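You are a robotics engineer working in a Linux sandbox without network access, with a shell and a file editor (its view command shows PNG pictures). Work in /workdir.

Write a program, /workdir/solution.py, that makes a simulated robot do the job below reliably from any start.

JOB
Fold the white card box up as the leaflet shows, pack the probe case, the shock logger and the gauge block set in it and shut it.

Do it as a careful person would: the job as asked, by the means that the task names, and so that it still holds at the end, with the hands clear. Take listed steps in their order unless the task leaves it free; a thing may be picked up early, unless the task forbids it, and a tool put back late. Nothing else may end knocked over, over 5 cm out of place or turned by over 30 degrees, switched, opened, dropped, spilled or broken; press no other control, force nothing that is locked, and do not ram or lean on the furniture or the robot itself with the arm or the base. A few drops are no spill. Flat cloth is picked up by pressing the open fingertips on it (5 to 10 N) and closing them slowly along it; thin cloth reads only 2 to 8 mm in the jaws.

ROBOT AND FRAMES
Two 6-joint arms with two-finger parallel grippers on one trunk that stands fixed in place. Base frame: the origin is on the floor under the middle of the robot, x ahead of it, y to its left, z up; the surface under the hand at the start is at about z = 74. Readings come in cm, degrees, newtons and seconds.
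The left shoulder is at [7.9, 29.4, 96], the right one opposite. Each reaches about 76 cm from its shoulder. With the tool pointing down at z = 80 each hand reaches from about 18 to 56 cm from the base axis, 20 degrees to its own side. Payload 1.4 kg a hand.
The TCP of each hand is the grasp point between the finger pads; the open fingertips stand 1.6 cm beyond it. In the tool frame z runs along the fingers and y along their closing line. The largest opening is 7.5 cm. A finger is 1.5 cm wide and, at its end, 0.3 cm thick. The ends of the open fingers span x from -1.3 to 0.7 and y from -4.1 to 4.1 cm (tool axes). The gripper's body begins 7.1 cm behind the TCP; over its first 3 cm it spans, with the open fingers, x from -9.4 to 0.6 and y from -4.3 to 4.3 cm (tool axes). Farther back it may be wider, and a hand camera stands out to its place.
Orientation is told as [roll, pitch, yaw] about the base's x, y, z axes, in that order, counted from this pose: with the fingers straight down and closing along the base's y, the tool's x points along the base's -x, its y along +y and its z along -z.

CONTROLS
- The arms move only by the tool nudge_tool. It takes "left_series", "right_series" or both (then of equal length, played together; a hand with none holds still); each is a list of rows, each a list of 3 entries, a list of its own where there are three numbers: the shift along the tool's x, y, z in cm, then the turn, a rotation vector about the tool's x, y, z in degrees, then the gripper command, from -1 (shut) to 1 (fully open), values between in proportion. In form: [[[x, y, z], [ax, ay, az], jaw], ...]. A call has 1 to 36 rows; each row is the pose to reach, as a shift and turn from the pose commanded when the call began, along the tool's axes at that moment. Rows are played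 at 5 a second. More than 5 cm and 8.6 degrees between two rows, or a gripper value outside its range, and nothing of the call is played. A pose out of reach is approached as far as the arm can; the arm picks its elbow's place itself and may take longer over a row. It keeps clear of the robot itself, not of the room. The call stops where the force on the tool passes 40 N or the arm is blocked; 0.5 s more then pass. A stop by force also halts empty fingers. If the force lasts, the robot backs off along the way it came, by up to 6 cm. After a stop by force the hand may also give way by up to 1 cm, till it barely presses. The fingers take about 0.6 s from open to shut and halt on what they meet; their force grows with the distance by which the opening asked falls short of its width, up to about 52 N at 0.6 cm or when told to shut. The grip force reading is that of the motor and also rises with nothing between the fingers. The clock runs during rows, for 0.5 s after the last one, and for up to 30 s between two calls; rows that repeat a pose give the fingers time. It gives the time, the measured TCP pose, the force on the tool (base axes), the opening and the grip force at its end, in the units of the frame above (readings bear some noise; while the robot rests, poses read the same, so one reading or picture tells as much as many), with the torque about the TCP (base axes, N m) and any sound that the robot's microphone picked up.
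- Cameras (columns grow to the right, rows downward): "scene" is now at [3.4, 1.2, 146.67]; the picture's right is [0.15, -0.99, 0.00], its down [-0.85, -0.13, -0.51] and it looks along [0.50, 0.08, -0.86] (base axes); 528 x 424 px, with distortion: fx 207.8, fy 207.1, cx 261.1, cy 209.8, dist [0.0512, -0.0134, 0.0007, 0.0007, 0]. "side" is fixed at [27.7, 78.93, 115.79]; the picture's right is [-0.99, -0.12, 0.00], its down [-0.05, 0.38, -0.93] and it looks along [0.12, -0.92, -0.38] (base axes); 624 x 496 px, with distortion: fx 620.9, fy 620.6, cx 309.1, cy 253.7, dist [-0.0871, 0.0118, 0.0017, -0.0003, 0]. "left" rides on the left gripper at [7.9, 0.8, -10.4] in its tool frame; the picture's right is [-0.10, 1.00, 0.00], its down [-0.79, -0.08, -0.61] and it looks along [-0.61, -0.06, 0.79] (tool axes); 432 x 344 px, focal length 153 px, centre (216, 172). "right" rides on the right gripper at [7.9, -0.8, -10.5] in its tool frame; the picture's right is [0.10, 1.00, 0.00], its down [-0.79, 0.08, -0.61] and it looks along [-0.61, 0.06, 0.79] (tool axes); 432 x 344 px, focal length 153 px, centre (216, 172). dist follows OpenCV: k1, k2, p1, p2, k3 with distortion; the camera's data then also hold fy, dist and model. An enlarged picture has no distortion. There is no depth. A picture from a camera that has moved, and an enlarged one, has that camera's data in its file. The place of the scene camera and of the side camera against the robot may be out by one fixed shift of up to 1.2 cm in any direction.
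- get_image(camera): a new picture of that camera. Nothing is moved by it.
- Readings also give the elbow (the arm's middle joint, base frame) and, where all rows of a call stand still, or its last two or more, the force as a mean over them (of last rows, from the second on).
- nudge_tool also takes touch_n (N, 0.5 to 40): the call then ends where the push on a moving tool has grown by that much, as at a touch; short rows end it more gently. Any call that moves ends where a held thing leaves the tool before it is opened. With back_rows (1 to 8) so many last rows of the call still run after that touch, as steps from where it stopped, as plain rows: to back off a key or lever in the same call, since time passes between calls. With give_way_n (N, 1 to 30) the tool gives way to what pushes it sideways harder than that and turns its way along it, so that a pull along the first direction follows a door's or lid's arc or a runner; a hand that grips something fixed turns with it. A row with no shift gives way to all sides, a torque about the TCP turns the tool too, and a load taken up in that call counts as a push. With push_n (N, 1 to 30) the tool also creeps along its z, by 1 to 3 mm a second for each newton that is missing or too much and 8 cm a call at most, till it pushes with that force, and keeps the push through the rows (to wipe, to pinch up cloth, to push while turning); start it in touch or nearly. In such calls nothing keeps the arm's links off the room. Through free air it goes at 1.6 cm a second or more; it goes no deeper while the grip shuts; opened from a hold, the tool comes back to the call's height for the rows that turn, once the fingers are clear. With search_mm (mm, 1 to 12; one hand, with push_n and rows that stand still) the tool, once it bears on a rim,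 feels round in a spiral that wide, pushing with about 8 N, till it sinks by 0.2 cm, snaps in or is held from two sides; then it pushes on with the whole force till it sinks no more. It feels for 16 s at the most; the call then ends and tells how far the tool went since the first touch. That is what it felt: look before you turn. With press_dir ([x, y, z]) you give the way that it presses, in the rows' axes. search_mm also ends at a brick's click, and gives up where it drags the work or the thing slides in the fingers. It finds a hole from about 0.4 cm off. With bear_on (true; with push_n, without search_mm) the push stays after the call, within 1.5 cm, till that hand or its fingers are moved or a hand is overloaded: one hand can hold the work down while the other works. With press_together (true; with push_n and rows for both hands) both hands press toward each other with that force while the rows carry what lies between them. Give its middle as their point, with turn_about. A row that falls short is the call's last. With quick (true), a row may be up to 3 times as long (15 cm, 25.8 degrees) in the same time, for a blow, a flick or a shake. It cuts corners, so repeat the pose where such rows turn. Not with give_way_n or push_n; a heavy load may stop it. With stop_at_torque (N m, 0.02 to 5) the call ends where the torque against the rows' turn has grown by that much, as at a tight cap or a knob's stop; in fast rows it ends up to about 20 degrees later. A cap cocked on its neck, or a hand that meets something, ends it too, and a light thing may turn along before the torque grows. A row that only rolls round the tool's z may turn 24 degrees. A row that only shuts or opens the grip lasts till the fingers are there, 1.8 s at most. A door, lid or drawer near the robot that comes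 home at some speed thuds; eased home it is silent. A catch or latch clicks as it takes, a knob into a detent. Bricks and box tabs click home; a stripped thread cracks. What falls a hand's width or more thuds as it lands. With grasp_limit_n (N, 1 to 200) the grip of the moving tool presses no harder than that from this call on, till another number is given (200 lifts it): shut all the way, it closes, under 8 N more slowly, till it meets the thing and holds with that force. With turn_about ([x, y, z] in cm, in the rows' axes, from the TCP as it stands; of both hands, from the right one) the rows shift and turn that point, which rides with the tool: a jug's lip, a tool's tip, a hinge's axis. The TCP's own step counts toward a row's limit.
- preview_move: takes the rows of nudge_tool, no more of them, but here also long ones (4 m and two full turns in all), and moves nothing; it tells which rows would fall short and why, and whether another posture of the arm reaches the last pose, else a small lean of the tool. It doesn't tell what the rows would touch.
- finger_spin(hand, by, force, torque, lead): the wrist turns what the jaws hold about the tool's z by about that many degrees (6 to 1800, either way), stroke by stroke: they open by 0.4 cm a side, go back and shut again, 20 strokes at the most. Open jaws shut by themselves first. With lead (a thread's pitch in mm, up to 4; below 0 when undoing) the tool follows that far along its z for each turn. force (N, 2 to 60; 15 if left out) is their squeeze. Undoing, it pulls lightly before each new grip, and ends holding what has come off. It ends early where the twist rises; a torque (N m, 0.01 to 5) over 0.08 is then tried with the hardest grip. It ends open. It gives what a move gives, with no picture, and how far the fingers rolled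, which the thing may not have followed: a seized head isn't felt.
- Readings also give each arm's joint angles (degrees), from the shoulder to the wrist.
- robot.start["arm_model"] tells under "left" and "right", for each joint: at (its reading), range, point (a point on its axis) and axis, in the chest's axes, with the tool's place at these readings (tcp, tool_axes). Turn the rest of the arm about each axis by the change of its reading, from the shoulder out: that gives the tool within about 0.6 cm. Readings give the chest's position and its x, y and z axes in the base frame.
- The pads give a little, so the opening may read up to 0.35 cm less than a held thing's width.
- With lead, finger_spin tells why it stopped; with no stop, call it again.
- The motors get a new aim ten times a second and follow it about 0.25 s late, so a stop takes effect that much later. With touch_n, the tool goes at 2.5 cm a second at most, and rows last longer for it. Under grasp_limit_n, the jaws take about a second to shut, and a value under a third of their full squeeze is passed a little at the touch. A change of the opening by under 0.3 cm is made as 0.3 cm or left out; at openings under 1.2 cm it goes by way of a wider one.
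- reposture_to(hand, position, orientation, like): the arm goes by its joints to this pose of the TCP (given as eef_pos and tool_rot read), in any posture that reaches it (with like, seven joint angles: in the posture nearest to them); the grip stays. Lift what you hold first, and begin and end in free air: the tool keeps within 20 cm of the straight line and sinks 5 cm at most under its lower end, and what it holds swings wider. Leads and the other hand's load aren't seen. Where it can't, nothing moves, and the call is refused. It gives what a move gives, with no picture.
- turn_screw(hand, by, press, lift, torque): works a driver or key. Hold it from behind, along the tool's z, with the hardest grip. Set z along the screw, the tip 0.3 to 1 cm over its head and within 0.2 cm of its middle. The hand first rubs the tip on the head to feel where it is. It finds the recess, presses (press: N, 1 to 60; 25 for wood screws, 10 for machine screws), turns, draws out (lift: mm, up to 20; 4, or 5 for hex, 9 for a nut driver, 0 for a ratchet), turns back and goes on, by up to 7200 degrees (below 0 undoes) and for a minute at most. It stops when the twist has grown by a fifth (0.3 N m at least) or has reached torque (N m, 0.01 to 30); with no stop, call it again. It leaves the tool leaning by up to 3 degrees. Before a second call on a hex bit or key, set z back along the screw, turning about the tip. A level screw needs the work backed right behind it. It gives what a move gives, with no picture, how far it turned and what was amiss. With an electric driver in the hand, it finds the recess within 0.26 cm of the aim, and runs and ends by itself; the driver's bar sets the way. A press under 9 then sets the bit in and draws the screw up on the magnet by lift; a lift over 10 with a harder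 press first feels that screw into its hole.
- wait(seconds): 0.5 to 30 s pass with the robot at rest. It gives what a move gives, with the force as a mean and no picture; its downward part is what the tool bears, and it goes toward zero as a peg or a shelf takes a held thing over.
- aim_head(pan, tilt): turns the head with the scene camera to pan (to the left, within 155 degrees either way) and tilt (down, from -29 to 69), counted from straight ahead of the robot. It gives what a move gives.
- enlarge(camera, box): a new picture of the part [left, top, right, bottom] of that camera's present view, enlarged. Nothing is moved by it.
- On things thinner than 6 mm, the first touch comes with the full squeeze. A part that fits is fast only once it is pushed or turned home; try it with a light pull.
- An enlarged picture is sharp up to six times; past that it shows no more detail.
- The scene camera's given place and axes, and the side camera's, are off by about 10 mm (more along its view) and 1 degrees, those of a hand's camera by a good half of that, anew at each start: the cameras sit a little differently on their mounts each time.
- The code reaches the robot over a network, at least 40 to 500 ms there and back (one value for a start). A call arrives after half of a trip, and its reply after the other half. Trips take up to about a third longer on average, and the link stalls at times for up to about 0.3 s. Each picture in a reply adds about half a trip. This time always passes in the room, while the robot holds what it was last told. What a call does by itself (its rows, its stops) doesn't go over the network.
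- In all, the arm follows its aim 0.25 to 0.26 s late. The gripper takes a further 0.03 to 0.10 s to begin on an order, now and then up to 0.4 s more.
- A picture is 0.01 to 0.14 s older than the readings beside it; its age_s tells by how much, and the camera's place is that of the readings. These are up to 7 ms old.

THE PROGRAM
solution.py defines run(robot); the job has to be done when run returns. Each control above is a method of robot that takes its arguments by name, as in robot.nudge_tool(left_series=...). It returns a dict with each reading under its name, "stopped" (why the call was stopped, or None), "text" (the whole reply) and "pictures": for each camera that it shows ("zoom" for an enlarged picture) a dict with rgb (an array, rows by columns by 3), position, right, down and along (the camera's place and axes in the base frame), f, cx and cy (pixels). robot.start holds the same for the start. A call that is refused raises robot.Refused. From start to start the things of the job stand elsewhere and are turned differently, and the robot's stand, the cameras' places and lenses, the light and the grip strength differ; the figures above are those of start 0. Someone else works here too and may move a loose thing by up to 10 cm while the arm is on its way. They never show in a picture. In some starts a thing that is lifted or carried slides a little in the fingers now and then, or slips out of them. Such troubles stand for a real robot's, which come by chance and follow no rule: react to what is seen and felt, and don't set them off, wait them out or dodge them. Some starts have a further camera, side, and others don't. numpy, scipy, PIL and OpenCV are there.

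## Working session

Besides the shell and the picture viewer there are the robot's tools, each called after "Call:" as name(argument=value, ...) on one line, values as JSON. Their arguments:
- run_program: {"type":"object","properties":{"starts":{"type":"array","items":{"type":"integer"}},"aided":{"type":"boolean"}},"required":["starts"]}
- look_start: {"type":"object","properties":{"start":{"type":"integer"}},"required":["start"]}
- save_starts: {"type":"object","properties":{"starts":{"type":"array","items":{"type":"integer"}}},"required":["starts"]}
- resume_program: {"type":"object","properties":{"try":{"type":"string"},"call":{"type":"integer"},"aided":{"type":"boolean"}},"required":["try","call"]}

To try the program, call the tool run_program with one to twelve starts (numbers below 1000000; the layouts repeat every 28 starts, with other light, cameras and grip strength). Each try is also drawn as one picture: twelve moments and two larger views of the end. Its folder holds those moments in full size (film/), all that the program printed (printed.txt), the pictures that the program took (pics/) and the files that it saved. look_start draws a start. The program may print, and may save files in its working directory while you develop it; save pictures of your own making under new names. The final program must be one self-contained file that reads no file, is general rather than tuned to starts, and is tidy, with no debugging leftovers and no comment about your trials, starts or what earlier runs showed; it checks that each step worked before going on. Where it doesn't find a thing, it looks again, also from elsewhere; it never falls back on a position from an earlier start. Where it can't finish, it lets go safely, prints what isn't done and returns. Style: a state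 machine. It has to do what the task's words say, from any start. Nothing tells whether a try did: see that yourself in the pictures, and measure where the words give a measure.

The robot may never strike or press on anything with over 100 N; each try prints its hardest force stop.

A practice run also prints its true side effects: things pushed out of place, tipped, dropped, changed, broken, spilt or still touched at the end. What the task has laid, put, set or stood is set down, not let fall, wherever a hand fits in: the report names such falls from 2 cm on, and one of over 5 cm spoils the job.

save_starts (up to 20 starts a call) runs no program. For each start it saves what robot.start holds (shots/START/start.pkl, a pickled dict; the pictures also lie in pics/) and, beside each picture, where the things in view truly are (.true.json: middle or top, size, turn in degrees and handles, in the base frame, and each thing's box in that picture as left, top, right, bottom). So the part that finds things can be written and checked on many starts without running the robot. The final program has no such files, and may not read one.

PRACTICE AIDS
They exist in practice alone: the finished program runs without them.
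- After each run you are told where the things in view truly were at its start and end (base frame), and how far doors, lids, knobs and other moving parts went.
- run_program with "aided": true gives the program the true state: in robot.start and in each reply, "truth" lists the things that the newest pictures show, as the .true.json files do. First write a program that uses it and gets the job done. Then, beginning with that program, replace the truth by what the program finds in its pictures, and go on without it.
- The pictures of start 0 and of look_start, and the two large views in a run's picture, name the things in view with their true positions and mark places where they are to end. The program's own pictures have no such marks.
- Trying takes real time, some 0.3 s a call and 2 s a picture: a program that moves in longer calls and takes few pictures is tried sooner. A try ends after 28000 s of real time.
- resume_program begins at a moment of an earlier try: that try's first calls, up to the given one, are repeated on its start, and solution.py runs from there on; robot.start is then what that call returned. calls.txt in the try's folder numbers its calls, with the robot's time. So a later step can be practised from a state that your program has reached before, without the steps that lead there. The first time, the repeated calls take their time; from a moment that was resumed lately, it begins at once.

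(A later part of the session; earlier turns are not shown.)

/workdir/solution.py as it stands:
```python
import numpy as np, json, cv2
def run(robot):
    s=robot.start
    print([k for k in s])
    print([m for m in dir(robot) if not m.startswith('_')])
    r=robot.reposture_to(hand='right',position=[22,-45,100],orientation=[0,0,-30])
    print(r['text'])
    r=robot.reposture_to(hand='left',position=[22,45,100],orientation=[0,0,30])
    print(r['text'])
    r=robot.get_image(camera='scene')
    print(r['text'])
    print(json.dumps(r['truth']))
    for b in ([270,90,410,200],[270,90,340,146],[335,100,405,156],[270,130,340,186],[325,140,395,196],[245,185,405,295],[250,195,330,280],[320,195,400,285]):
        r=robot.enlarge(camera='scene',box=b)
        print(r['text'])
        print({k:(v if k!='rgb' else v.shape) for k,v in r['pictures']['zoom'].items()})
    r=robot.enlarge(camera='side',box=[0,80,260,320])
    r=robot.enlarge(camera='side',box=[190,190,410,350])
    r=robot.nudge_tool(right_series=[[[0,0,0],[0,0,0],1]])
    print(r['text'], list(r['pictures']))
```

```bash
cd /workdir; ls -R runs/003_start0; cat runs/003_start0/calls.txt; head -c 7000 runs/003_start0/printed.txt
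```

```text
runs/003_start0:
calls.txt
film
film.png
pics
printed.txt
solution.py

runs/003_start0/film:
00_0s.png
01_0s.png
02_4s.png
03_4s.png
04_4s.png
05_4s.png
06_10s.png
07_10s.png
08_10s.png
09_10s.png
10_10s.png
11_10s.png

runs/003_start0/pics:
000_left.json
000_left.png
000_right.json
000_right.png
000_scene.json
000_scene.png
000_side.json
000_side.png
003_scene.json
003_scene.png
004_zoom.json
004_zoom.png
005_zoom.json
005_zoom.png
006_zoom.json
006_zoom.png
007_zoom.json
007_zoom.png
008_zoom.json
008_zoom.png
009_zoom.json
009_zoom.png
010_zoom.json
010_zoom.png
011_zoom.json
011_zoom.png
012_zoom.json
012_zoom.png
013_zoom.json
013_zoom.png
1 1.9 s reposture_to
2 3.5 s reposture_to
3 3.8 s get_image
4 4.3 s enlarge
5 4.8 s enlarge
6 5.2 s enlarge
7 5.8 s enlarge
8 6.3 s enlarge
9 6.7 s enlarge
10 7.2 s enlarge
11 7.7 s enlarge
12 8.2 s enlarge
13 8.7 s enlarge
14 9.9 s nudge_tool
['stopped', 'text', 't', 'left_eef_pos', 'left_tool_rot', 'left_wrist_force', 'left_ft_torque', 'left_gripper_width', 'left_finger_force', 'left_joint angles', 'left_elbow', 'right_eef_pos', 'right_tool_rot', 'right_wrist_force', 'right_ft_torque', 'right_gripper_width', 'right_finger_force', 'right_joint angles', 'right_elbow', 'chest position', 'chest axes', 'head pan, tilt', 'truth', 'pictures', 'arm_model']
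['Refused', 'start']
t: 1.9
left_eef_pos: [33.63, 20.7, 98.78]
left_tool_rot: [0.2, 0.1, 0.0]
left_wrist_force: [-0.3, 0.0, -0.3]
left_ft_torque: [-0.01, 0.04, -0.01]
left_gripper_width: 7.5
left_finger_force: 0.1
left_joint angles: [16.2, 13.6, 0.0, 87.5, 79.0, 90.2, 16.3]
left_elbow: [13.88, 27.71, 121.71]
right_eef_pos: [22.15, -45.19, 99.93]
right_tool_rot: [-0.5, -0.5, -30.1]
right_wrist_force: [0.9, -0.8, 0.0]
right_ft_torque: [-0.07, -0.01, -0.01]
right_gripper_width: 7.5
right_finger_force: 0.0
right_joint angles: [-40.8, -2.1, 0.0, 102.1, 79.3, 90.4, -10.7]
right_elbow: [6.81, -30.7, 122.4]
chest position: [0.02, 0.0, 95.99]
chest axes: [[1.0, -0.0001, 0.0], [0.0001, 1.0, 0.0], [0.0, 0.0, 1.0]]
head pan, tilt: [8.6, 59.5]
t: 3.5
left_eef_pos: [22.13, 45.24, 99.98]
left_tool_rot: [0.5, -0.2, 30.2]
left_wrist_force: [0.0, -0.4, 0.0]
left_ft_torque: [0.04, -0.03, 0.02]
left_gripper_width: 7.5
left_finger_force: 0.0
left_joint angles: [-40.9, -1.7, 0.0, 101.8, 79.7, 90.4, -10.7]
left_elbow: [6.9, 30.81, 122.4]
right_eef_pos: [22.04, -45.1, 99.97]
right_tool_rot: [-0.5, -0.2, -30.0]
right_wrist_force: [1.1, 0.0, 0.1]
right_ft_torque: [-0.02, 0.0, -0.01]
right_gripper_width: 7.5
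right_finger_force: 0.1
right_joint angles: [-40.8, -2.1, 0.0, 102.1, 79.7, 90.5, -10.8]
right_elbow: [6.81, -30.7, 122.4]
chest position: [0.02, 0.0, 95.99]
chest axes: [[1.0, 0.0001, 0.0], [-0.0001, 1.0, 0.0], [0.0, 0.0, 1.0]]
head pan, tilt: [8.6, 59.5]
taken
[{"name": "white card box", "centre": [39.1, -13.5, 74.1], "size": [18.3, 16.3, 0.3], "yaw": 180.0, "tilt": 0, "foot_top_z": [74.0, 74.3]}, {"name": "probe case", "centre": [40.9, 23.1, 75.4], "size": [11.5, 3.4, 2.0], "yaw": -91.0, "tilt": 0, "foot_top_z": [74.4, 76.4]}, {"name": "white card box inside", "top": [39.1, -13.7, 74.3], "size": [15.6, 12.6], "yaw": 180.0}, {"name": "shock logger", "centre": [33.2, 22.9, 75.4], "size": [7.5, 4.2, 2.0], "yaw": -84.0, "tilt": 0, "foot_top_z": [74.4, 76.4]}, {"name": "gauge block set", "centre": [48.6, 23.4, 75.3], "size": [7.0, 4.6, 1.9], "yaw": -86.0, "tilt": 0, "foot_top_z": [74.4, 76.3]}, {"name": "white card box right lid wing", "centre": [28.3, -34.4, 74.1], "handles": [[26.9, -35.6, 74.1]], "moves": "turns", "axis": [0.01, 1.0, 0.0], "pivot": [30.2, -34.1, 74.1], "now": 0.0, "shut_open": [90.0, 0.0]}, {"name": "white card box lid flap", "centre": [38.9, -43.9, 74.1], "handles": [[38.8, -45.1, 74.1]], "moves": "turns", "axis": [-1.0, 0.01, 0.0], "pivot": [38.9, -41.8, 74.1], "now": 0.0, "shut_open": [90.0, 0.0]}, {"name": "white card box lid", "centre": [38.9, -34.2, 74.1], "moves": "turns", "axis": [-1.0, 0.01, 0.0], "pivot": [39.0, -26.5, 74.1], "now": 0.0, "shut_open": [90.0, 0.0]}, {"name": "white card box right back ear", "centre": [27.4, -24.0, 74.1], "handles": [[27.8, -26.1, 74.1]], "moves": "turns", "axis": [-1.0, 0.01, 0.0], "pivot": [27.4, -21.2, 74.1], "now": 0.0, "shut_open": [90.0, 0.0]}, {"name": "white card box back wall", "centre": [39.0, -24.1, 74.1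], "moves": "turns", "axis": [-1.0, 0.01, 0.0], "pivot": [39.0, -21.6, 74.1], "now": -0.0, "shut_open": [90.0, 0.0]}, {"name": "goods tray", "centre": [40.9, 23.1, 74.5], "size": [17.0, 25.0, 1.0], "yaw": -88.0, "tilt": 0, "foot_top_z": [74.0, 75.0]}, {"name": "white card box left lid wing", "centre": [49.5, -34.6, 74.1], "handles": [[50.9, -35.8, 74.1]], "moves": "turns", "axis": [-0.01, -1.0, 0.0], "pivot": [47.6, -34.3, 74.1], "now": 0.0, "shut_open": [90.0, 0.0]}, {"name": "white card box right side", "centre": [27.5, -13.4, 74.1], "moves": "turns", "axis": [0.01, 1.0, 0.0], "pivot": [30.0, -13.4, 74.1], "now": 0.0, "shut_open": [90.0, 0.0]}, {"name": "white card box left back ear", "centre": [50.6, -24.2, 74.1], "handles": [[49.6, -26.2, 74.1]], "moves": "turns", "axis": [-1.0, 0.01, 0.0], "pivot": [50.7, -21.4, 74.1], "now": 0.0, "shut_open": [90.0, 0.0]}]
3.86 times; it has an f, cx and cy of its own
{'position': array([  3.4 ,   1.2 , 146.67]), 'right': array([ 0.1488, -0.9889,  0.    ]), 'down': array([-0.8523, -0.1282, -0.5072]), 'along': array([ 0.5015,  0.0755, -0.8619]), 'f': 802.1, 'cx': -33.7, 'cy': 459.9, 'age_s': 0.046, 'rgb': (425, 528, 3)}
7.62 times; it has an f, cx and cy of its own
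{'position': array([  3.4 ,   1.2 , 146.67]), 'right': array([ 0.1488, -0.9889,  0.    ]), 'down': array([-0.8523, -0.1282, -0.5072]), 'along': array([ 0.5015,  0.0754, -0.8619]), 'f': 1583.1, 'cx': -66.3, 'cy': 905.1, 'age_s': 0.024, 'rgb': (425, 528, 3)}
7.66 times; it has an f, cx and cy of its own
{'position': array([  3.4 ,   1.2 , 146.67]), 'right': array([ 0.1488, -0.9889,  0.    ]), 'down': array([-0.8523, -0.1282, -0.5072]), 'along': array([ 0.5015,  0.0754, -0.8619]), 'f': 1591.8, 'cx': -552.2, 'cy': 829.2, 'age_s': 0.025, 'rgb': (425, 528, 3)}
7.61 times; it has an f, cx and cy of its own
{'position': array([  3.4 ,   1.2 , 146.67]), 'right': array([ 0.1488, -0.9889,  0.    ]), 'down': array([-0.8523, -0.1282, -0.5072]), 'along': array([ 0.5015,  0.0754, -0.8619]), 'f': 1581.3, 'cx': -67.5, 'cy': 605.1, 'age_s': 0.043, 'rgb': (425, 528, 3)}
7.63 times; it has an f, cx and cy of its own
{'position': array([  3.4 ,   1.2 , 146.67]), 'right': array([ 0.1488, -0.9889,  0.    ]), 'down': array([-0.8523, -0.1282, -0.5072]), 'along': array([ 0.5015,  0.0754, -0.8619]), 'f': 1585.0, 'cx': -477.9, 'cy': 529.2, 'age_s': 0.041, 'rgb': (425, 528, 3)}
3.37 times; it has an f, cx and cy of its own
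{'position': array([  3.4 ,   1.2 , 146.67]), 'right': array([ 0.1488, -0.9889,  0.    ]), 'down': array([-0.8523, -0.1282, -0.5072]), 'along': array([ 0.5015,  0.0754, -0.8619]), 'f': 699.4, 'cx': 54.2, 'cy': 111.7, 'age_s': 0.042, 'rgb': (425, 528, 3)}
5.01 times; it has an f, cx and cy of its own
{'position': array([  3.4 ,   1.2 , 146.67]), 'right': array([ 0.1488, -0.9889,  0.    ]), 'down': array([-0.8523, -0.1282, -0.5072]), 'along': array([ 0.5015,  0.0754, -0.8619]), 'f': 1041.4, 'cx': 120.2, 'cy': 74.4, 'age_s': 0.043, 'rgb': (425, 528, 3)}
4.76 times; it has an f, cx and cy of its own
{'position': array([  3.4 ,   1.2 , 146.67]), 'right': array([ 0.1488, -0.9889,  0.    ]), 'down': array([-0.8523, -0.1282, -0.5072]), 'along': array([ 0.5015,  0.0754, -0.8619]), 'f': 988.1, 'cx': -197.9, 'cy': 70.2, 'age_s': 0.041, 'rgb': (425, 528, 3)}
t: 9.9
left_eef_pos: [22.06, 45.18, 99.93]
left_tool_rot: [0.5, -0.1, 30.1]
left_wrist_force: [1.7, -0.2, 1.0]
left_mean force: [0.83, 0.3, 0.15]
left_ft_torque: [0.01, 0.01, -0.01]
left_gripper_width: 7.5
left_finger_force: 0.0
left_joint angles: [-40.9, -1.8, 0.0, 102.0, 79.7, 90.4,
```

```bash
cd /workdir/runs/003_start0/pics; python3 -c "
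import cv2,numpy as np
a=[cv2.imread(f'{i:03d}_zoom.png') for i in range(4,14)]
cv2.imwrite('/tmp/a.png',np.vstack([np.hstack([a[1],a[2],a[0]]),np.hstack([a[3],a[4],a[5]])]))
cv2.imwrite('/tmp/b.png',cv2.resize(np.hstack([a[6],a[7]]),None,fx=1.5,fy=1.5,interpolation=cv2.INTER_CUBIC))
cv2.imwrite('/tmp/c.png',cv2.resize(np.hstack([a[8],a[9]]),None,fx=1.4,fy=1.4,interpolation=cv2.INTER_CUBIC))
"
```

```text
(no output)
```

View /tmp/a.png

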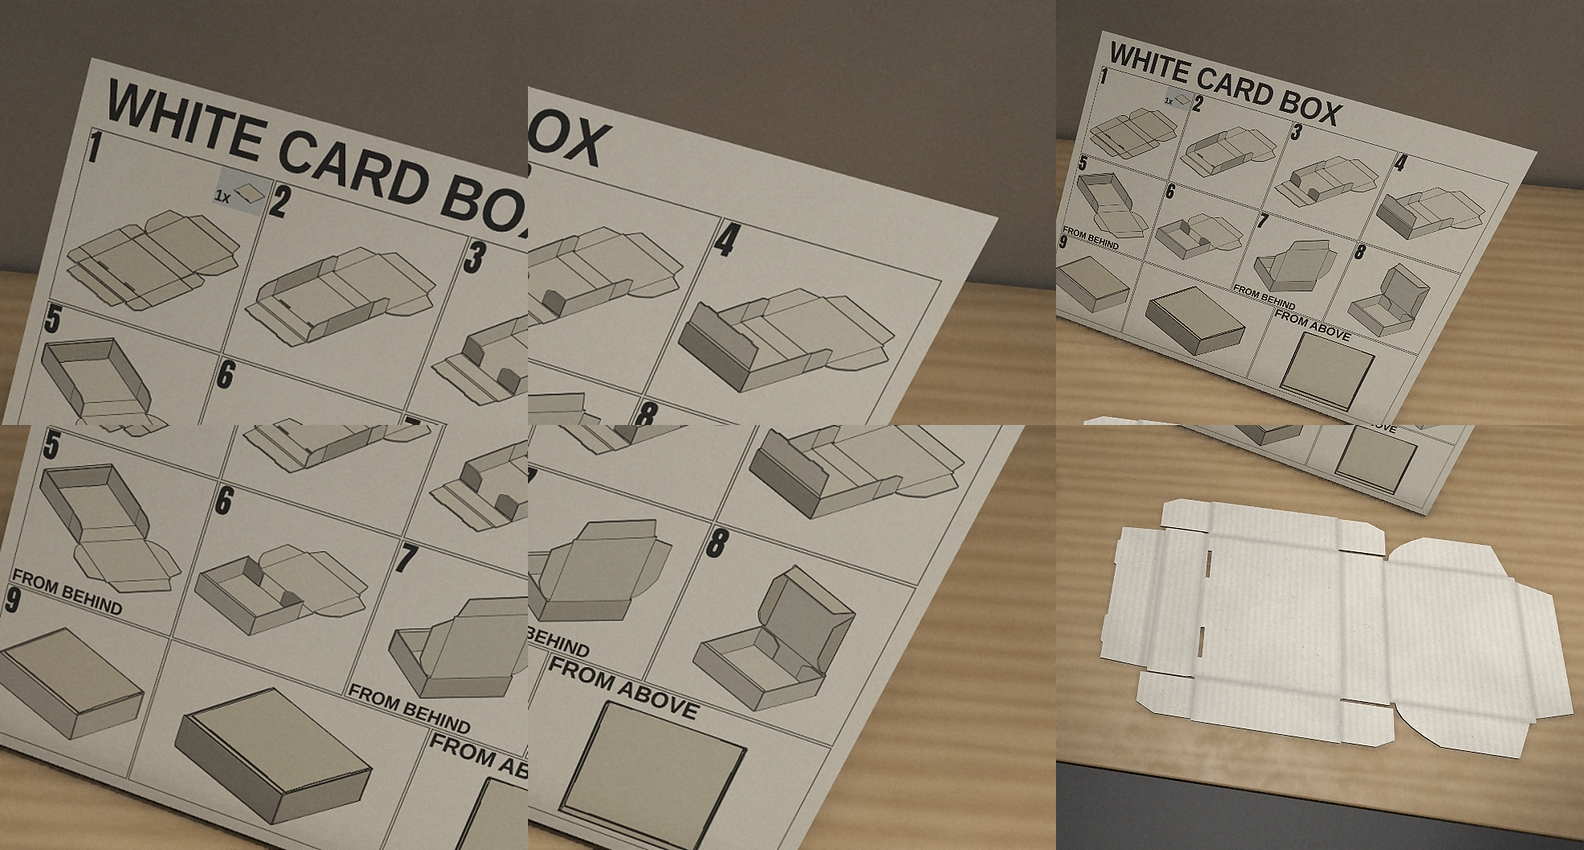

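View /tmp/b.png

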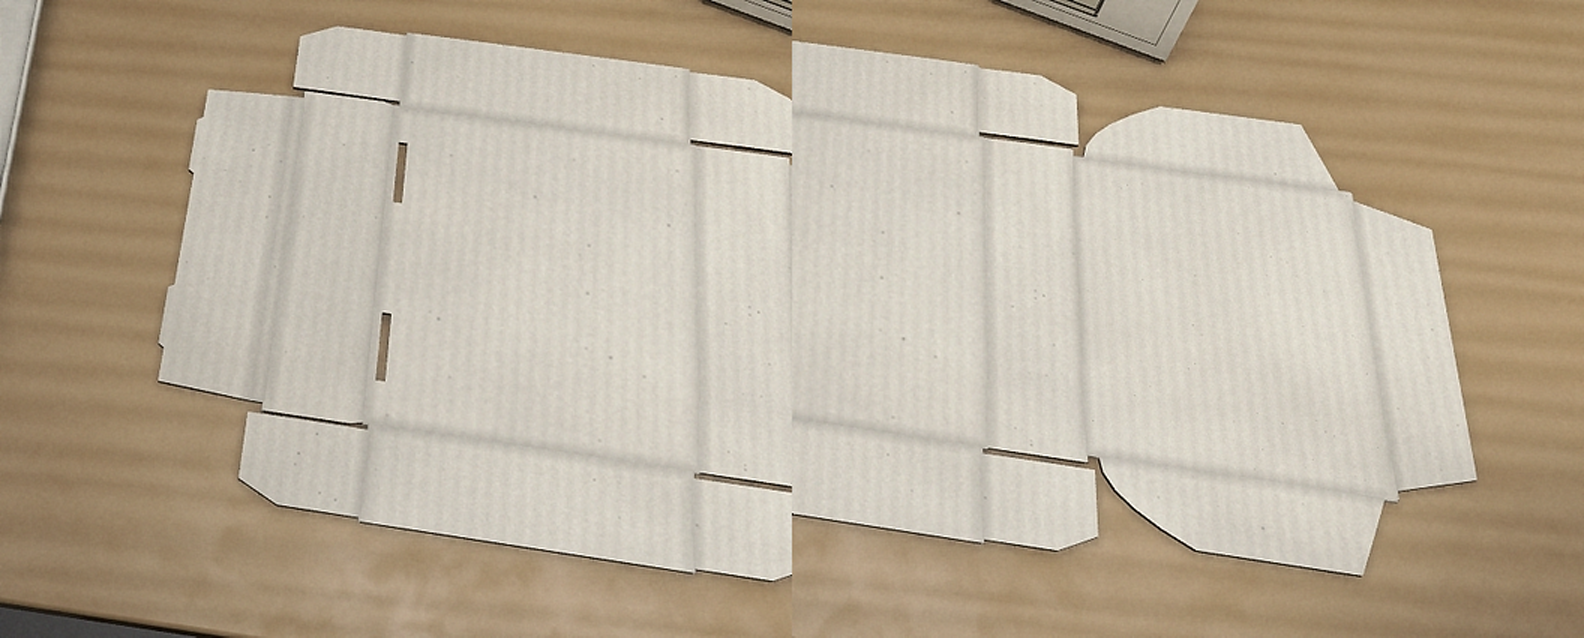

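View /tmp/c.png

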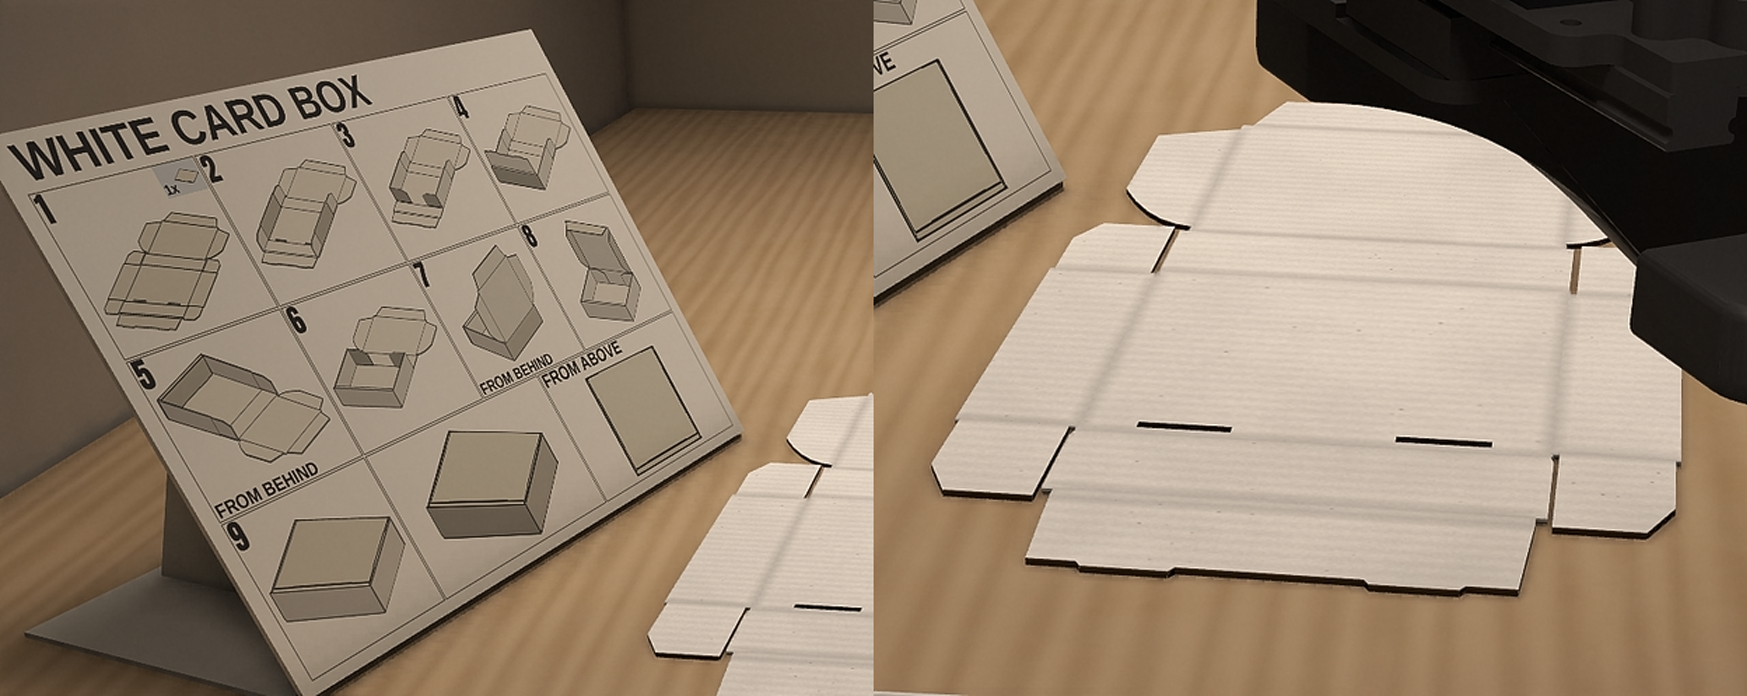

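```bash
cd /workdir; mkdir -p dev; cat > dev/base0.py <<'E'
import numpy as np, json, cv2
from scipy.spatial.transform import Rotation as Rot
R0=np.diag([-1.,1.,-1.])
def rpy2R(rpy): return Rot.from_euler('xyz',rpy,degrees=True).as_matrix()@R0
def R2rpy(R): return Rot.from_matrix(R@R0.T).as_euler('xyz',degrees=True)
def proj(pic,P):
    d=np.asarray(P,float)-pic['position']
    z=d@pic['along']
    return np.stack([pic['cx']+pic['f']*(d@pic['right'])/z, pic['cy']+pic['f']*(d@pic['down'])/z],-1)
E
cat dev/base0.py > solution.py; cat >> solution.py <<'E'
def run(robot):
    s=robot.start
    r=robot.reposture_to(hand='right',position=[22,-45,100],orientation=[0,0,-30])
    side=s['pictures']['side']
    def shot(r):
        p=np.array(r['left_eef_pos']); R=rpy2R(r['left_tool_rot'])
        print(r['left_eef_pos'],r['left_tool_rot'],r['left_gripper_width'])
        c=proj(side,p+R@np.array([-2,0,-8]))
        robot.enlarge(camera='side',box=[int(c[0]-125),int(c[1]-100),int(c[0]+125),int(c[1]+100)])
        c=proj(side,p+R@np.array([-1,0,-2]))
        robot.enlarge(camera='side',box=[int(c[0]-55),int(c[1]-44),int(c[0]+55),int(c[1]+44)])
    for yaw in (7,-83,-38):
        r=robot.reposture_to(hand='left',position=[36,0,84],orientation=[0,0,yaw])
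        r=robot.nudge_tool(left_series=[[[0,0,0],[0,0,0],1]]*2)
        shot(r)
        robot.get_image(camera='left')
        r=robot.nudge_tool(left_series=[[[0,0,0],[0,0,0],-1]]*2)
        shot(r)
        robot.get_image(camera='left')
    print(r['text'])
E
```

```text
(no output)
```

Call:
run_program(starts=[0])

```text
start 0: the program ran to its end; ended at 26 s after 28 calls; force stops 0; side effects: none; picture: runs/004_start0/film.png
truly, at the start (base frame, cm): white card box middle [39.1, -13.5, 74.1], turned 180.0 degrees; probe case middle [40.9, 23.1, 75.4], turned -91.0 degrees; white card box inside top [39.1, -13.7, 74.3], turned 180.0 degrees; shock logger middle [33.2, 22.9, 75.4], turned -84.0 degrees; gauge block set middle [48.6, 23.4, 75.3], turned -86.0 degrees; white card box right front ear middle [27.6, -2.6, 74.1], turned to -0.0 degrees (shut 90.0, open 0.0); white card box right side middle [27.5, -13.4, 74.1], turned to 0.0 degrees (shut 90.0, open 0.0); white card box front wall middle [39.2, -2.9, 74.1], turned to -0.0 degrees (shut 90.0, open 0.0); white card box wall top middle [39.2, -0.1, 74.1], turned to -0.0 degrees (shut 90.0, open 0.0); goods tray middle [40.9, 23.1, 74.5], turned -88.0 degrees; white card box inner wall middle [39.2, 2.7, 74.1], turned to 0.0 degrees (shut 90.0, open 0.0); white card box right back ear middle [27.4, -24.0, 74.1], turned to 0.0 degrees (shut 90.0, open 0.0); white card box back wall middle [39.0, -24.1, 74.1], turned to -0.0 degrees (shut 90.0, open 0.0); white card box left front ear middle [50.8, -2.8, 74.1], turned to -0.0 degrees (shut 90.0, open 0.0); white card box left side middle [50.7, -13.6, 74.1], turned to 0.0 degrees (shut 90.0, open 0.0); white card box right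 lid wing middle [28.3, -34.4, 74.1], turned to 0.0 degrees (shut 90.0, open 0.0)
truly, at the end (base frame, cm): white card box middle [39.1, -13.5, 74.1], turned 180.0 degrees; probe case middle [40.9, 23.1, 75.4], turned -91.0 degrees; white card box inside top [39.1, -13.7, 74.3], turned 180.0 degrees; shock logger middle [33.2, 22.9, 75.4], turned -84.0 degrees; gauge block set middle [48.6, 23.4, 75.3], turned -86.0 degrees; white card box wall top middle [39.2, -0.1, 74.1], turned to -0.0 degrees (shut 90.0, open 0.0); white card box inner wall middle [39.2, 2.7, 74.1], turned to 0.0 degrees (shut 90.0, open 0.0); white card box front wall middle [39.2, -2.9, 74.1], turned to -0.0 degrees (shut 90.0, open 0.0); white card box right front ear middle [27.6, -2.6, 74.1], turned to -0.0 degrees (shut 90.0, open 0.0); white card box left front ear middle [50.8, -2.8, 74.1], turned to -0.0 degrees (shut 90.0, open 0.0); white card box right side middle [27.5, -13.4, 74.1], turned to 0.0 degrees (shut 90.0, open 0.0); white card box left side middle [50.7, -13.6, 74.1], turned to 0.0 degrees (shut 90.0, open 0.0); goods tray middle [40.9, 23.1, 74.5], turned -88.0 degrees; white card box back wall middle [39.0, -24.1, 74.1], turned to -0.0 degrees (shut 90.0, open 0.0); white card box right back ear middle [27.4, -24.0, 74.1], turned to 0.0 degrees (shut 90.0, open 0.0); white card box right lid wing middle [28.3, -34.4, 74.1], turned to 0.0 degrees (shut 90.0, open 0.0)
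truly, parts that move: white card box right front ear turns from 90 (shut) to 0 (open) degrees: -0 at the start, -0 to -0 on the way, -0 at the end; white card box right side turns from 90 (shut) to 0 (open) degrees: 0 at the start, 0 to 0 on the way, 0 at the end; white card box front wall turns from 90 (shut) to 0 (open) degrees: -0 at the start, -0 to -0 on the way, -0 at the end; white card box wall top turns from 90 (shut) to 0 (open) degrees: -0 at the start, -0 to -0 on the way, -0 at the end; white card box inner wall turns from 90 (shut) to 0 (open) degrees: 0 at the start, 0 to 0 on the way, 0 at the end; white card box right back ear turns from 90 (shut) to 0 (open) degrees: 0 at the start, 0 to 0 on the way, 0 at the end; white card box back wall turns from 90 (shut) to 0 (open) degrees: -0 at the start, -0 to -0 on the way, -0 at the end; white card box left front ear turns from 90 (shut) to 0 (open) degrees: -0 at the start, -0 to -0 on the way, -0 at the end
[35.7, -0.1, 83.65] [0.4, 0.6, 6.8] 7.5
[35.86, -0.05, 83.69] [0.3, 0.2, 6.9] 0.0
[36.18, 0.02, 84.22] [0.3, -0.4, -82.9] 7.5
[36.18, 0.02, 84.23] [0.3, -0.4, -83.0] 0.0
[35.98, -0.02, 84.12] [0.0, -0.1, -38.1] 7.45
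[35.93, 0.03, 84.07] [0.0, 0.1, -38.1] 0.0
t: 24.1
left_eef_pos: [35.93, 0.03, 84.07]
left_tool_rot: [0.0, 0.1, -38.1]
left_wrist_force: [-2.7, 1.5, 0.4]
left_mean force: [0.1, 0.0, -0.02]
left_ft_torque: [-0.01, -0.01, 0.02]
left_gripper_width: 0.0
left_finger_force: 40.3
left_joint angles: [44.4, 49.4, 0.0, 66.0, 64.7, 90.0, 6.3]
left_elbow: [21.79, 14.6, 113.18]
right_eef_pos: [22.05, -45.12, 99.93]
right_tool_rot: [-0.4, -0.2, -30.2]
right_wrist_force: [0.3, 0.0, 0.4]
right_mean force: [0.27, -0.13, -0.13]
right_ft_torque: [-0.05, -0.02, 0.01]
right_gripper_width: 7.5
right_finger_force: 0.0
right_joint angles: [-40.9, -2.1, 0.0, 102.2, 79.6, 90.3, -10.7]
right_elbow: [6.81, -30.7, 122.4]
left joints allow a turn about the tool's z of: [130.0, -110.0]
chest position: [0.02, 0.0, 95.99]
chest axes: [[1.0, 0.0, 0.0], [0.0, 1.0, 0.0], [0.0, 0.0, 1.0]]
head pan, tilt: [8.6, 59.5]
```

```bash
cd /workdir; cat > dev/mont.py <<'E'
import sys,cv2,numpy as np,os
def mont(files,out,cols=3,w=None,label=True):
    ims=[cv2.imread(f) for f in files]
    w=w or ims[0].shape[1]
    ims=[cv2.resize(a,(w,int(round(a.shape[0]*w/a.shape[1]))),interpolation=cv2.INTER_AREA if a.shape[1]>w else cv2.INTER_CUBIC) for a in ims]
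    h=max(a.shape[0] for a in ims)
    ims=[np.pad(a,((0,h-a.shape[0]),(0,0),(0,0))) for a in ims]
    if label:
        for a,f in zip(ims,files): cv2.putText(a,os.path.basename(f)[:-4],(3,14),0,0.5,(0,255,255),1)
    while len(ims)%cols: ims.append(np.zeros_like(ims[0]))
    cv2.imwrite(out,np.vstack([np.hstack(ims[i:i+cols]) for i in range(0,len(ims),cols)]))
if __name__=='__main__':
    mont(sys.argv[4:],sys.argv[1],int(sys.argv[2]),int(sys.argv[3]) or None)
E
ls runs/004_start0/pics | grep png; cd runs/004_start0/pics; python3 /workdir/dev/mont.py /tmp/a.png 3 560 004_zoom.png 013_zoom.png 022_zoom.png 005_zoom.png 014_zoom.png 023_zoom.png 009_zoom.png 018_zoom.png 027_zoom.png;  python3 /workdir/dev/mont.py /tmp/b.png 2 700 006_left.png 010_left.png
```

```text
000_left.png
000_right.png
000_scene.png
000_side.png
004_zoom.png
005_zoom.png
007_left.png
009_zoom.png
010_zoom.png
011_left.png
015_zoom.png
016_zoom.png
017_left.png
020_zoom.png
021_zoom.png
022_left.png
025_zoom.png
026_zoom.png
028_left.png
030_zoom.png
031_zoom.png
032_left.png[ WARN:0@0.020] global loadsave.cpp:275 findDecoder imread_('013_zoom.png'): can't open/read file: check file path/integrity
[ WARN:0@0.020] global loadsave.cpp:275 findDecoder imread_('022_zoom.png'): can't open/read file: check file path/integrity
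[ WARN:0@0.029] global loadsave.cpp:275 findDecoder imread_('014_zoom.png'): can't open/read file: check file path/integrity
[ WARN:0@0.029] global loadsave.cpp:275 findDecoder imread_('023_zoom.png'): can't open/read file: check file path/integrity
[ WARN:0@0.039] global loadsave.cpp:275 findDecoder imread_('018_zoom.png'): can't open/read file: check file path/integrity
[ WARN:0@0.039] global loadsave.cpp:275 findDecoder imread_('027_zoom.png'): can't open/read file: check file path/integrity
Traceback (most recent call last):
  File "/workdir/dev/mont.py", line 13, in <module>
    mont(sys.argv[4:],sys.argv[1],int(sys.argv[2]),int(sys.argv[3]) or None)
    ~~~~^^^^^^^^^^^^^^^^^^^^^^^^^^^^^^^^^^^^^^^^^^^^^^^^^^^^^^^^^^^^^^^^^^^^
  File "/workdir/dev/mont.py", line 5, in mont
    ims=[cv2.resize(a,(w,int(round(a.shape[0]*w/a.shape[1]))),interpolation=cv2.INTER_AREA if a.shape[1]>w else cv2.INTER_CUBIC) for a in ims]
                                   ^^^^^^^
AttributeError: 'NoneType' object has no attribute 'shape'
[ WARN:0@0.008] global loadsave.cpp:275 findDecoder imread_('006_left.png'): can't open/read file: check file path/integrity
[ WARN:0@0.008] global loadsave.cpp:275 findDecoder imread_('010_left.png'): can't open/read file: check file path/integrity
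Traceback (most recent call last):
  File "/workdir/dev/mont.py", line 13, in <module>
    mont(sys.argv[4:],sys.argv[1],int(sys.argv[2]),int(sys.argv[3]) or None)
    ~~~~^^^^^^^^^^^^^^^^^^^^^^^^^^^^^^^^^^^^^^^^^^^^^^^^^^^^^^^^^^^^^^^^^^^^
  File "/workdir/dev/mont.py", line 5, in mont
    ims=[cv2.resize(a,(w,int(round(a.shape[0]*w/a.shape[1]))),interpolation=cv2.INTER_AREA if a.shape[1]>w else cv2.INTER_CUBIC) for a in ims]
                                   ^^^^^^^
AttributeError: 'NoneType' object has no attribute 'shape'
```

View /tmp/a.png

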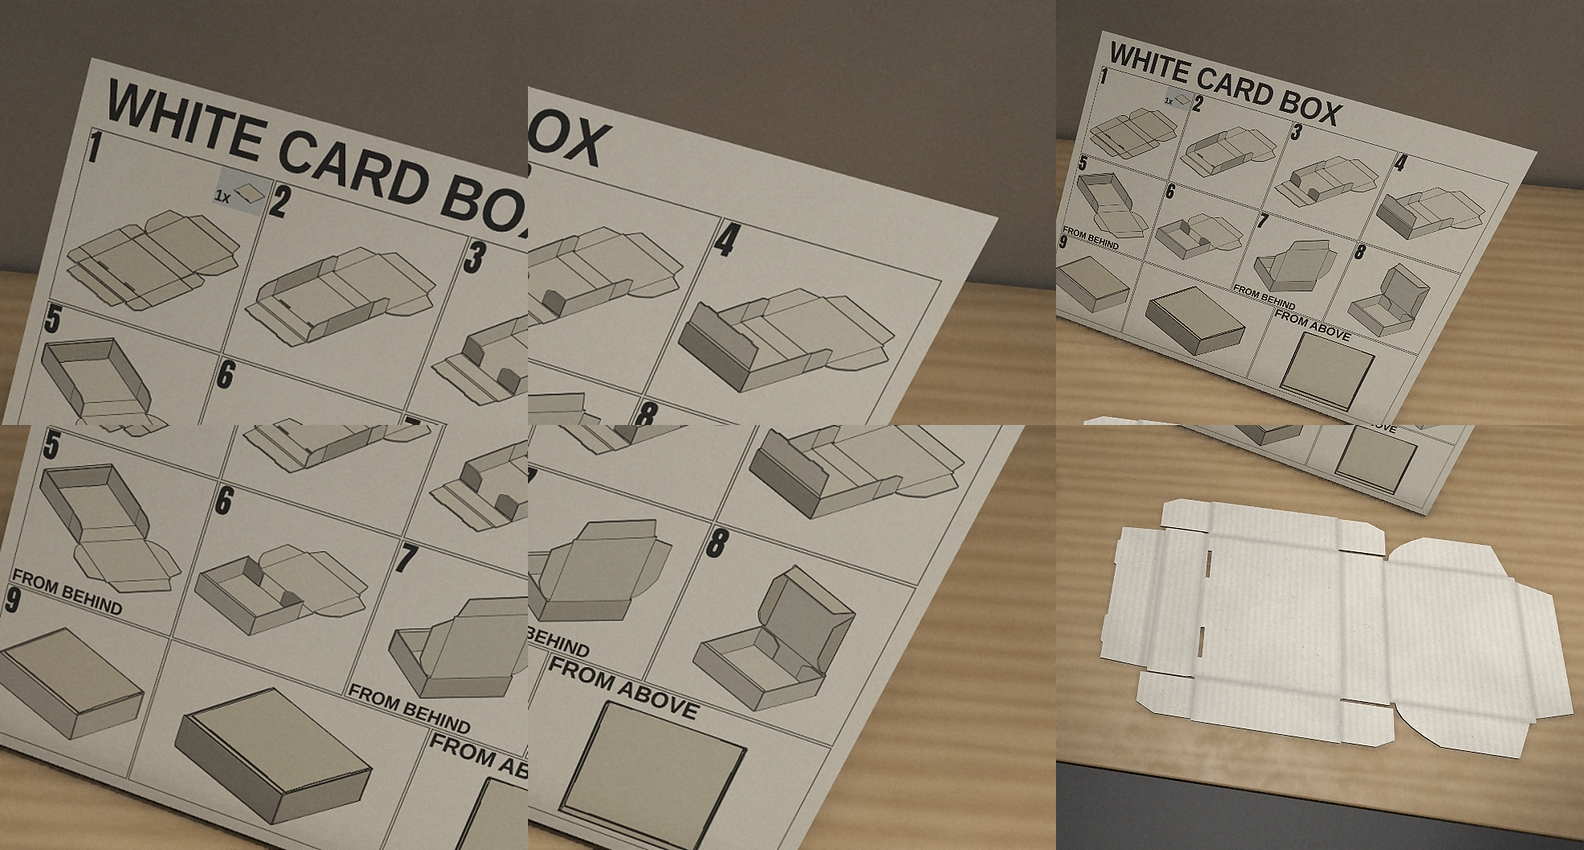

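View /tmp/b.png

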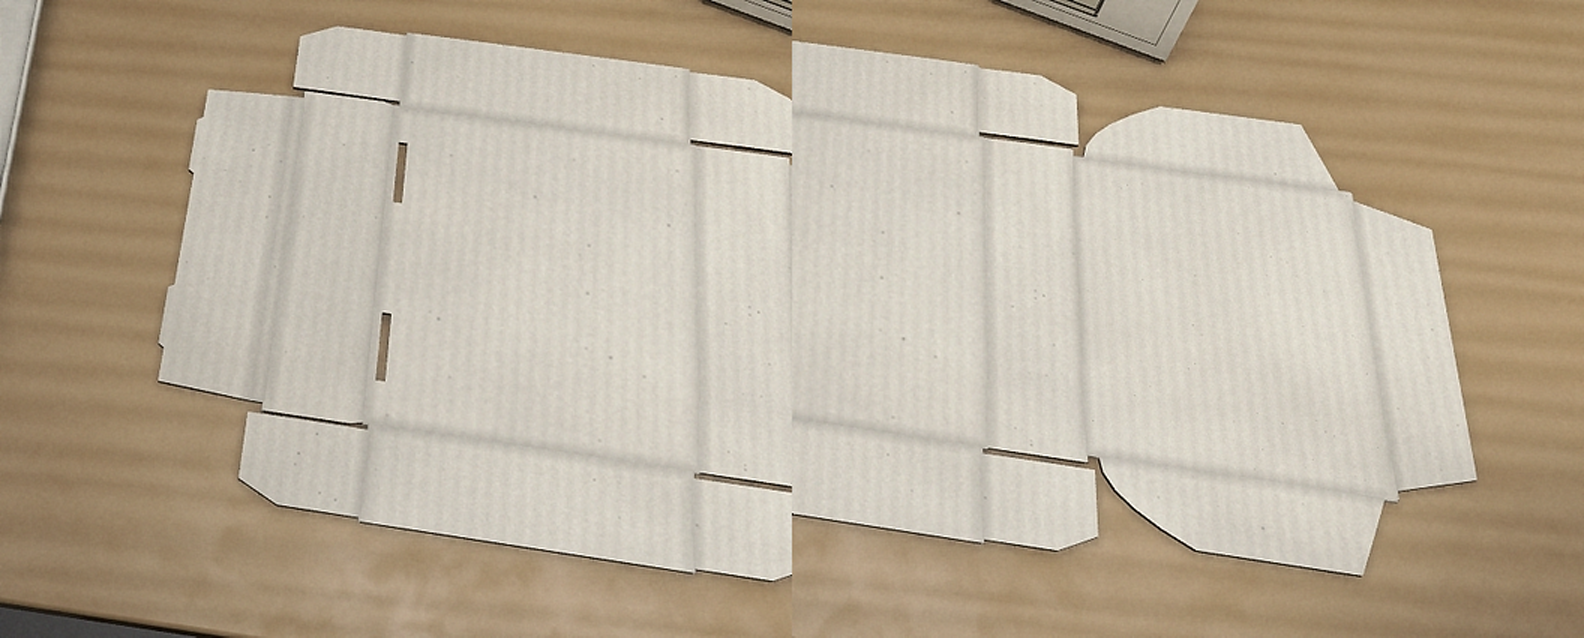

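```bash
cd /workdir/runs/004_start0/pics; rm /tmp/a.png /tmp/b.png; python3 /workdir/dev/mont.py /tmp/a.png 3 560 004_zoom.png 015_zoom.png 025_zoom.png 005_zoom.png 016_zoom.png 026_zoom.png 010_zoom.png 021_zoom.png 031_zoom.png;  python3 /workdir/dev/mont.py /tmp/b.png 2 700 007_left.png 011_left.png
```

```text
(no output)
```

View /tmp/a.png

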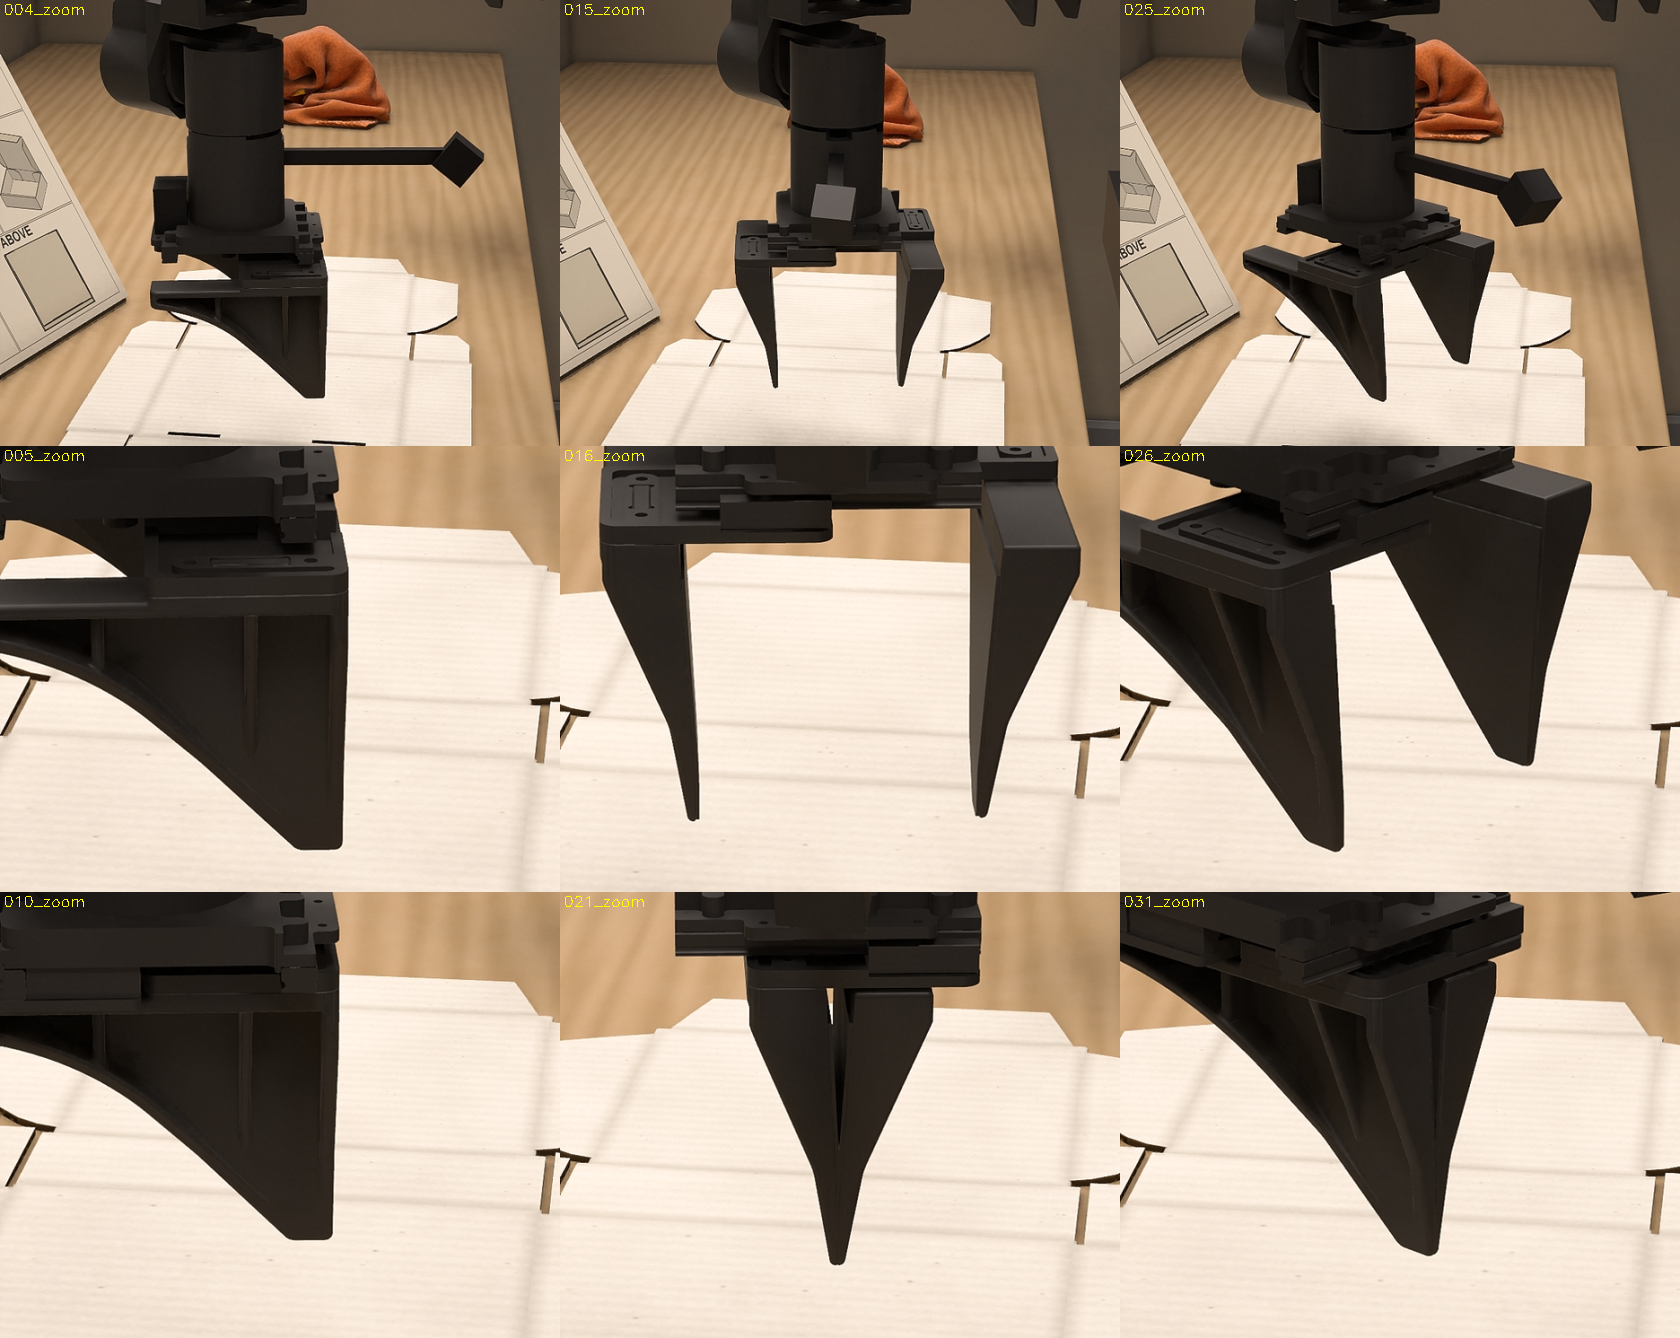

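View /tmp/b.png

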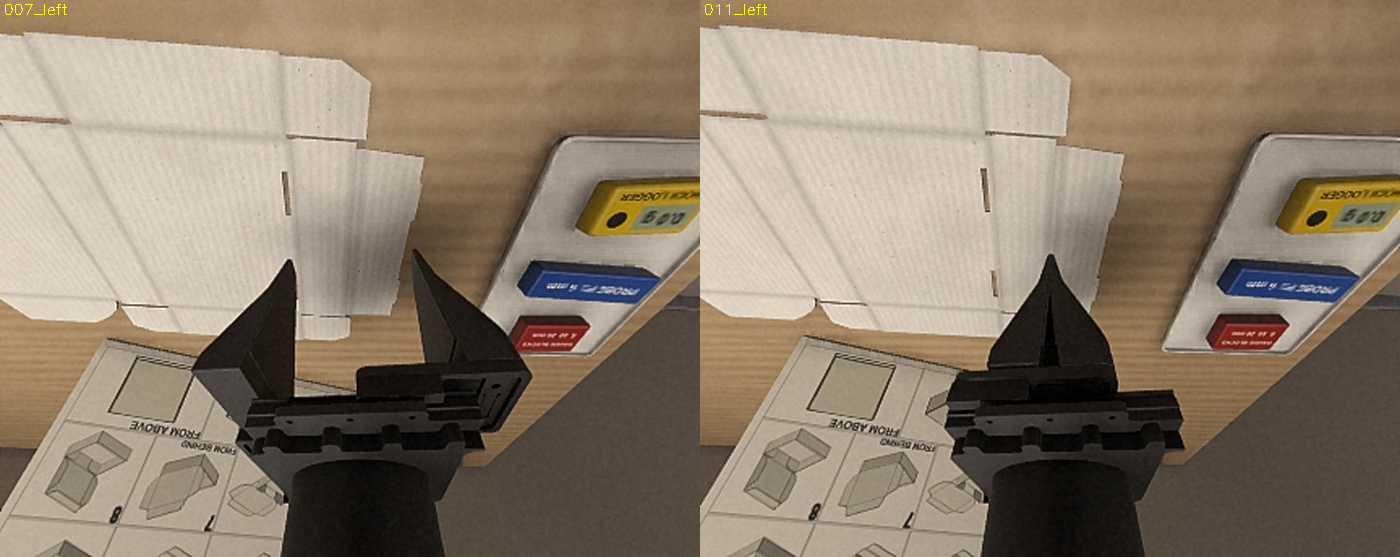

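```bash
cd /workdir; cat > /tmp/m.py <<'E'
import sys; sys.path.insert(0,'/workdir/dev')
from base0 import *
def load(f):
    d=json.load(open(f+'.json')); d={k:(np.array(v) if isinstance(v,list) else v) for k,v in d.items()}; d['rgb']=cv2.imread(f+'.png')[...,::-1]; return d
def ray(p,u,v): return p['along']+p['right']*(u-p['cx'])/p['f']+p['down']*(v-p['cy'])/p['f']
def ortho(p,O,ex,ey,xr,yr,s):
    X,Y=np.meshgrid(np.arange(xr[0],xr[1],1/s),np.arange(yr[0],yr[1],1/s))
    uv=proj(p,O+X[...,None]*ex+Y[...,None]*ey).astype(np.float32)
    im=cv2.remap(np.ascontiguousarray(p['rgb'][...,::-1]),uv[...,0],uv[...,1],cv2.INTER_CUBIC)
    return im
def grid(im,xr,yr,s,step=1):
    im=(255*(im/255.)**0.5).astype(np.uint8)
    for x in np.arange(np.ceil(xr[0]),xr[1],step):
        u=int(round((x-xr[0])*s)); im[:,u]=(im[:,u]*0.6+np.array([0,100,0])).astype(np.uint8); cv2.putText(im,'%d'%x,(u+1,10),0,0.35,(255,0,0),1)
    for y in np.arange(np.ceil(yr[0]),yr[1],step):
        u=int(round((y-yr[0])*s)); im[u]=(im[u]*0.6+np.array([0,100,0])).astype(np.uint8); cv2.putText(im,'%d'%y,(1,u-1),0,0.35,(255,0,0),1)
    return im
if __name__=='__main__':
    d='/workdir/runs/004_start0/pics/'
    p=load(d+'009_zoom'); R=rpy2R([0.3,0.2,6.9]); P=np.array([35.86,-0.05,83.69])
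    a=grid(ortho(p,P+R[:,1]*0.5,R[:,0],R[:,2],(-16,11),(-20,3),32),(-16,11),(-20,3),32)
    p=load(d+'015_zoom'); R=rpy2R([0.3,-0.4,-82.9]); P=np.array([36.18,0.02,84.22])
    b=grid(ortho(p,P+R[:,0]*0.6,R[:,1],R[:,2],(-9,9),(-20,3),32),(-9,9),(-20,3),32)
    cv2.imwrite('/tmp/a.png',np.hstack([a,b]))
E
cp /tmp/m.py dev/vis.py; python3 /tmp/m.py
```

```text
(no output)
```

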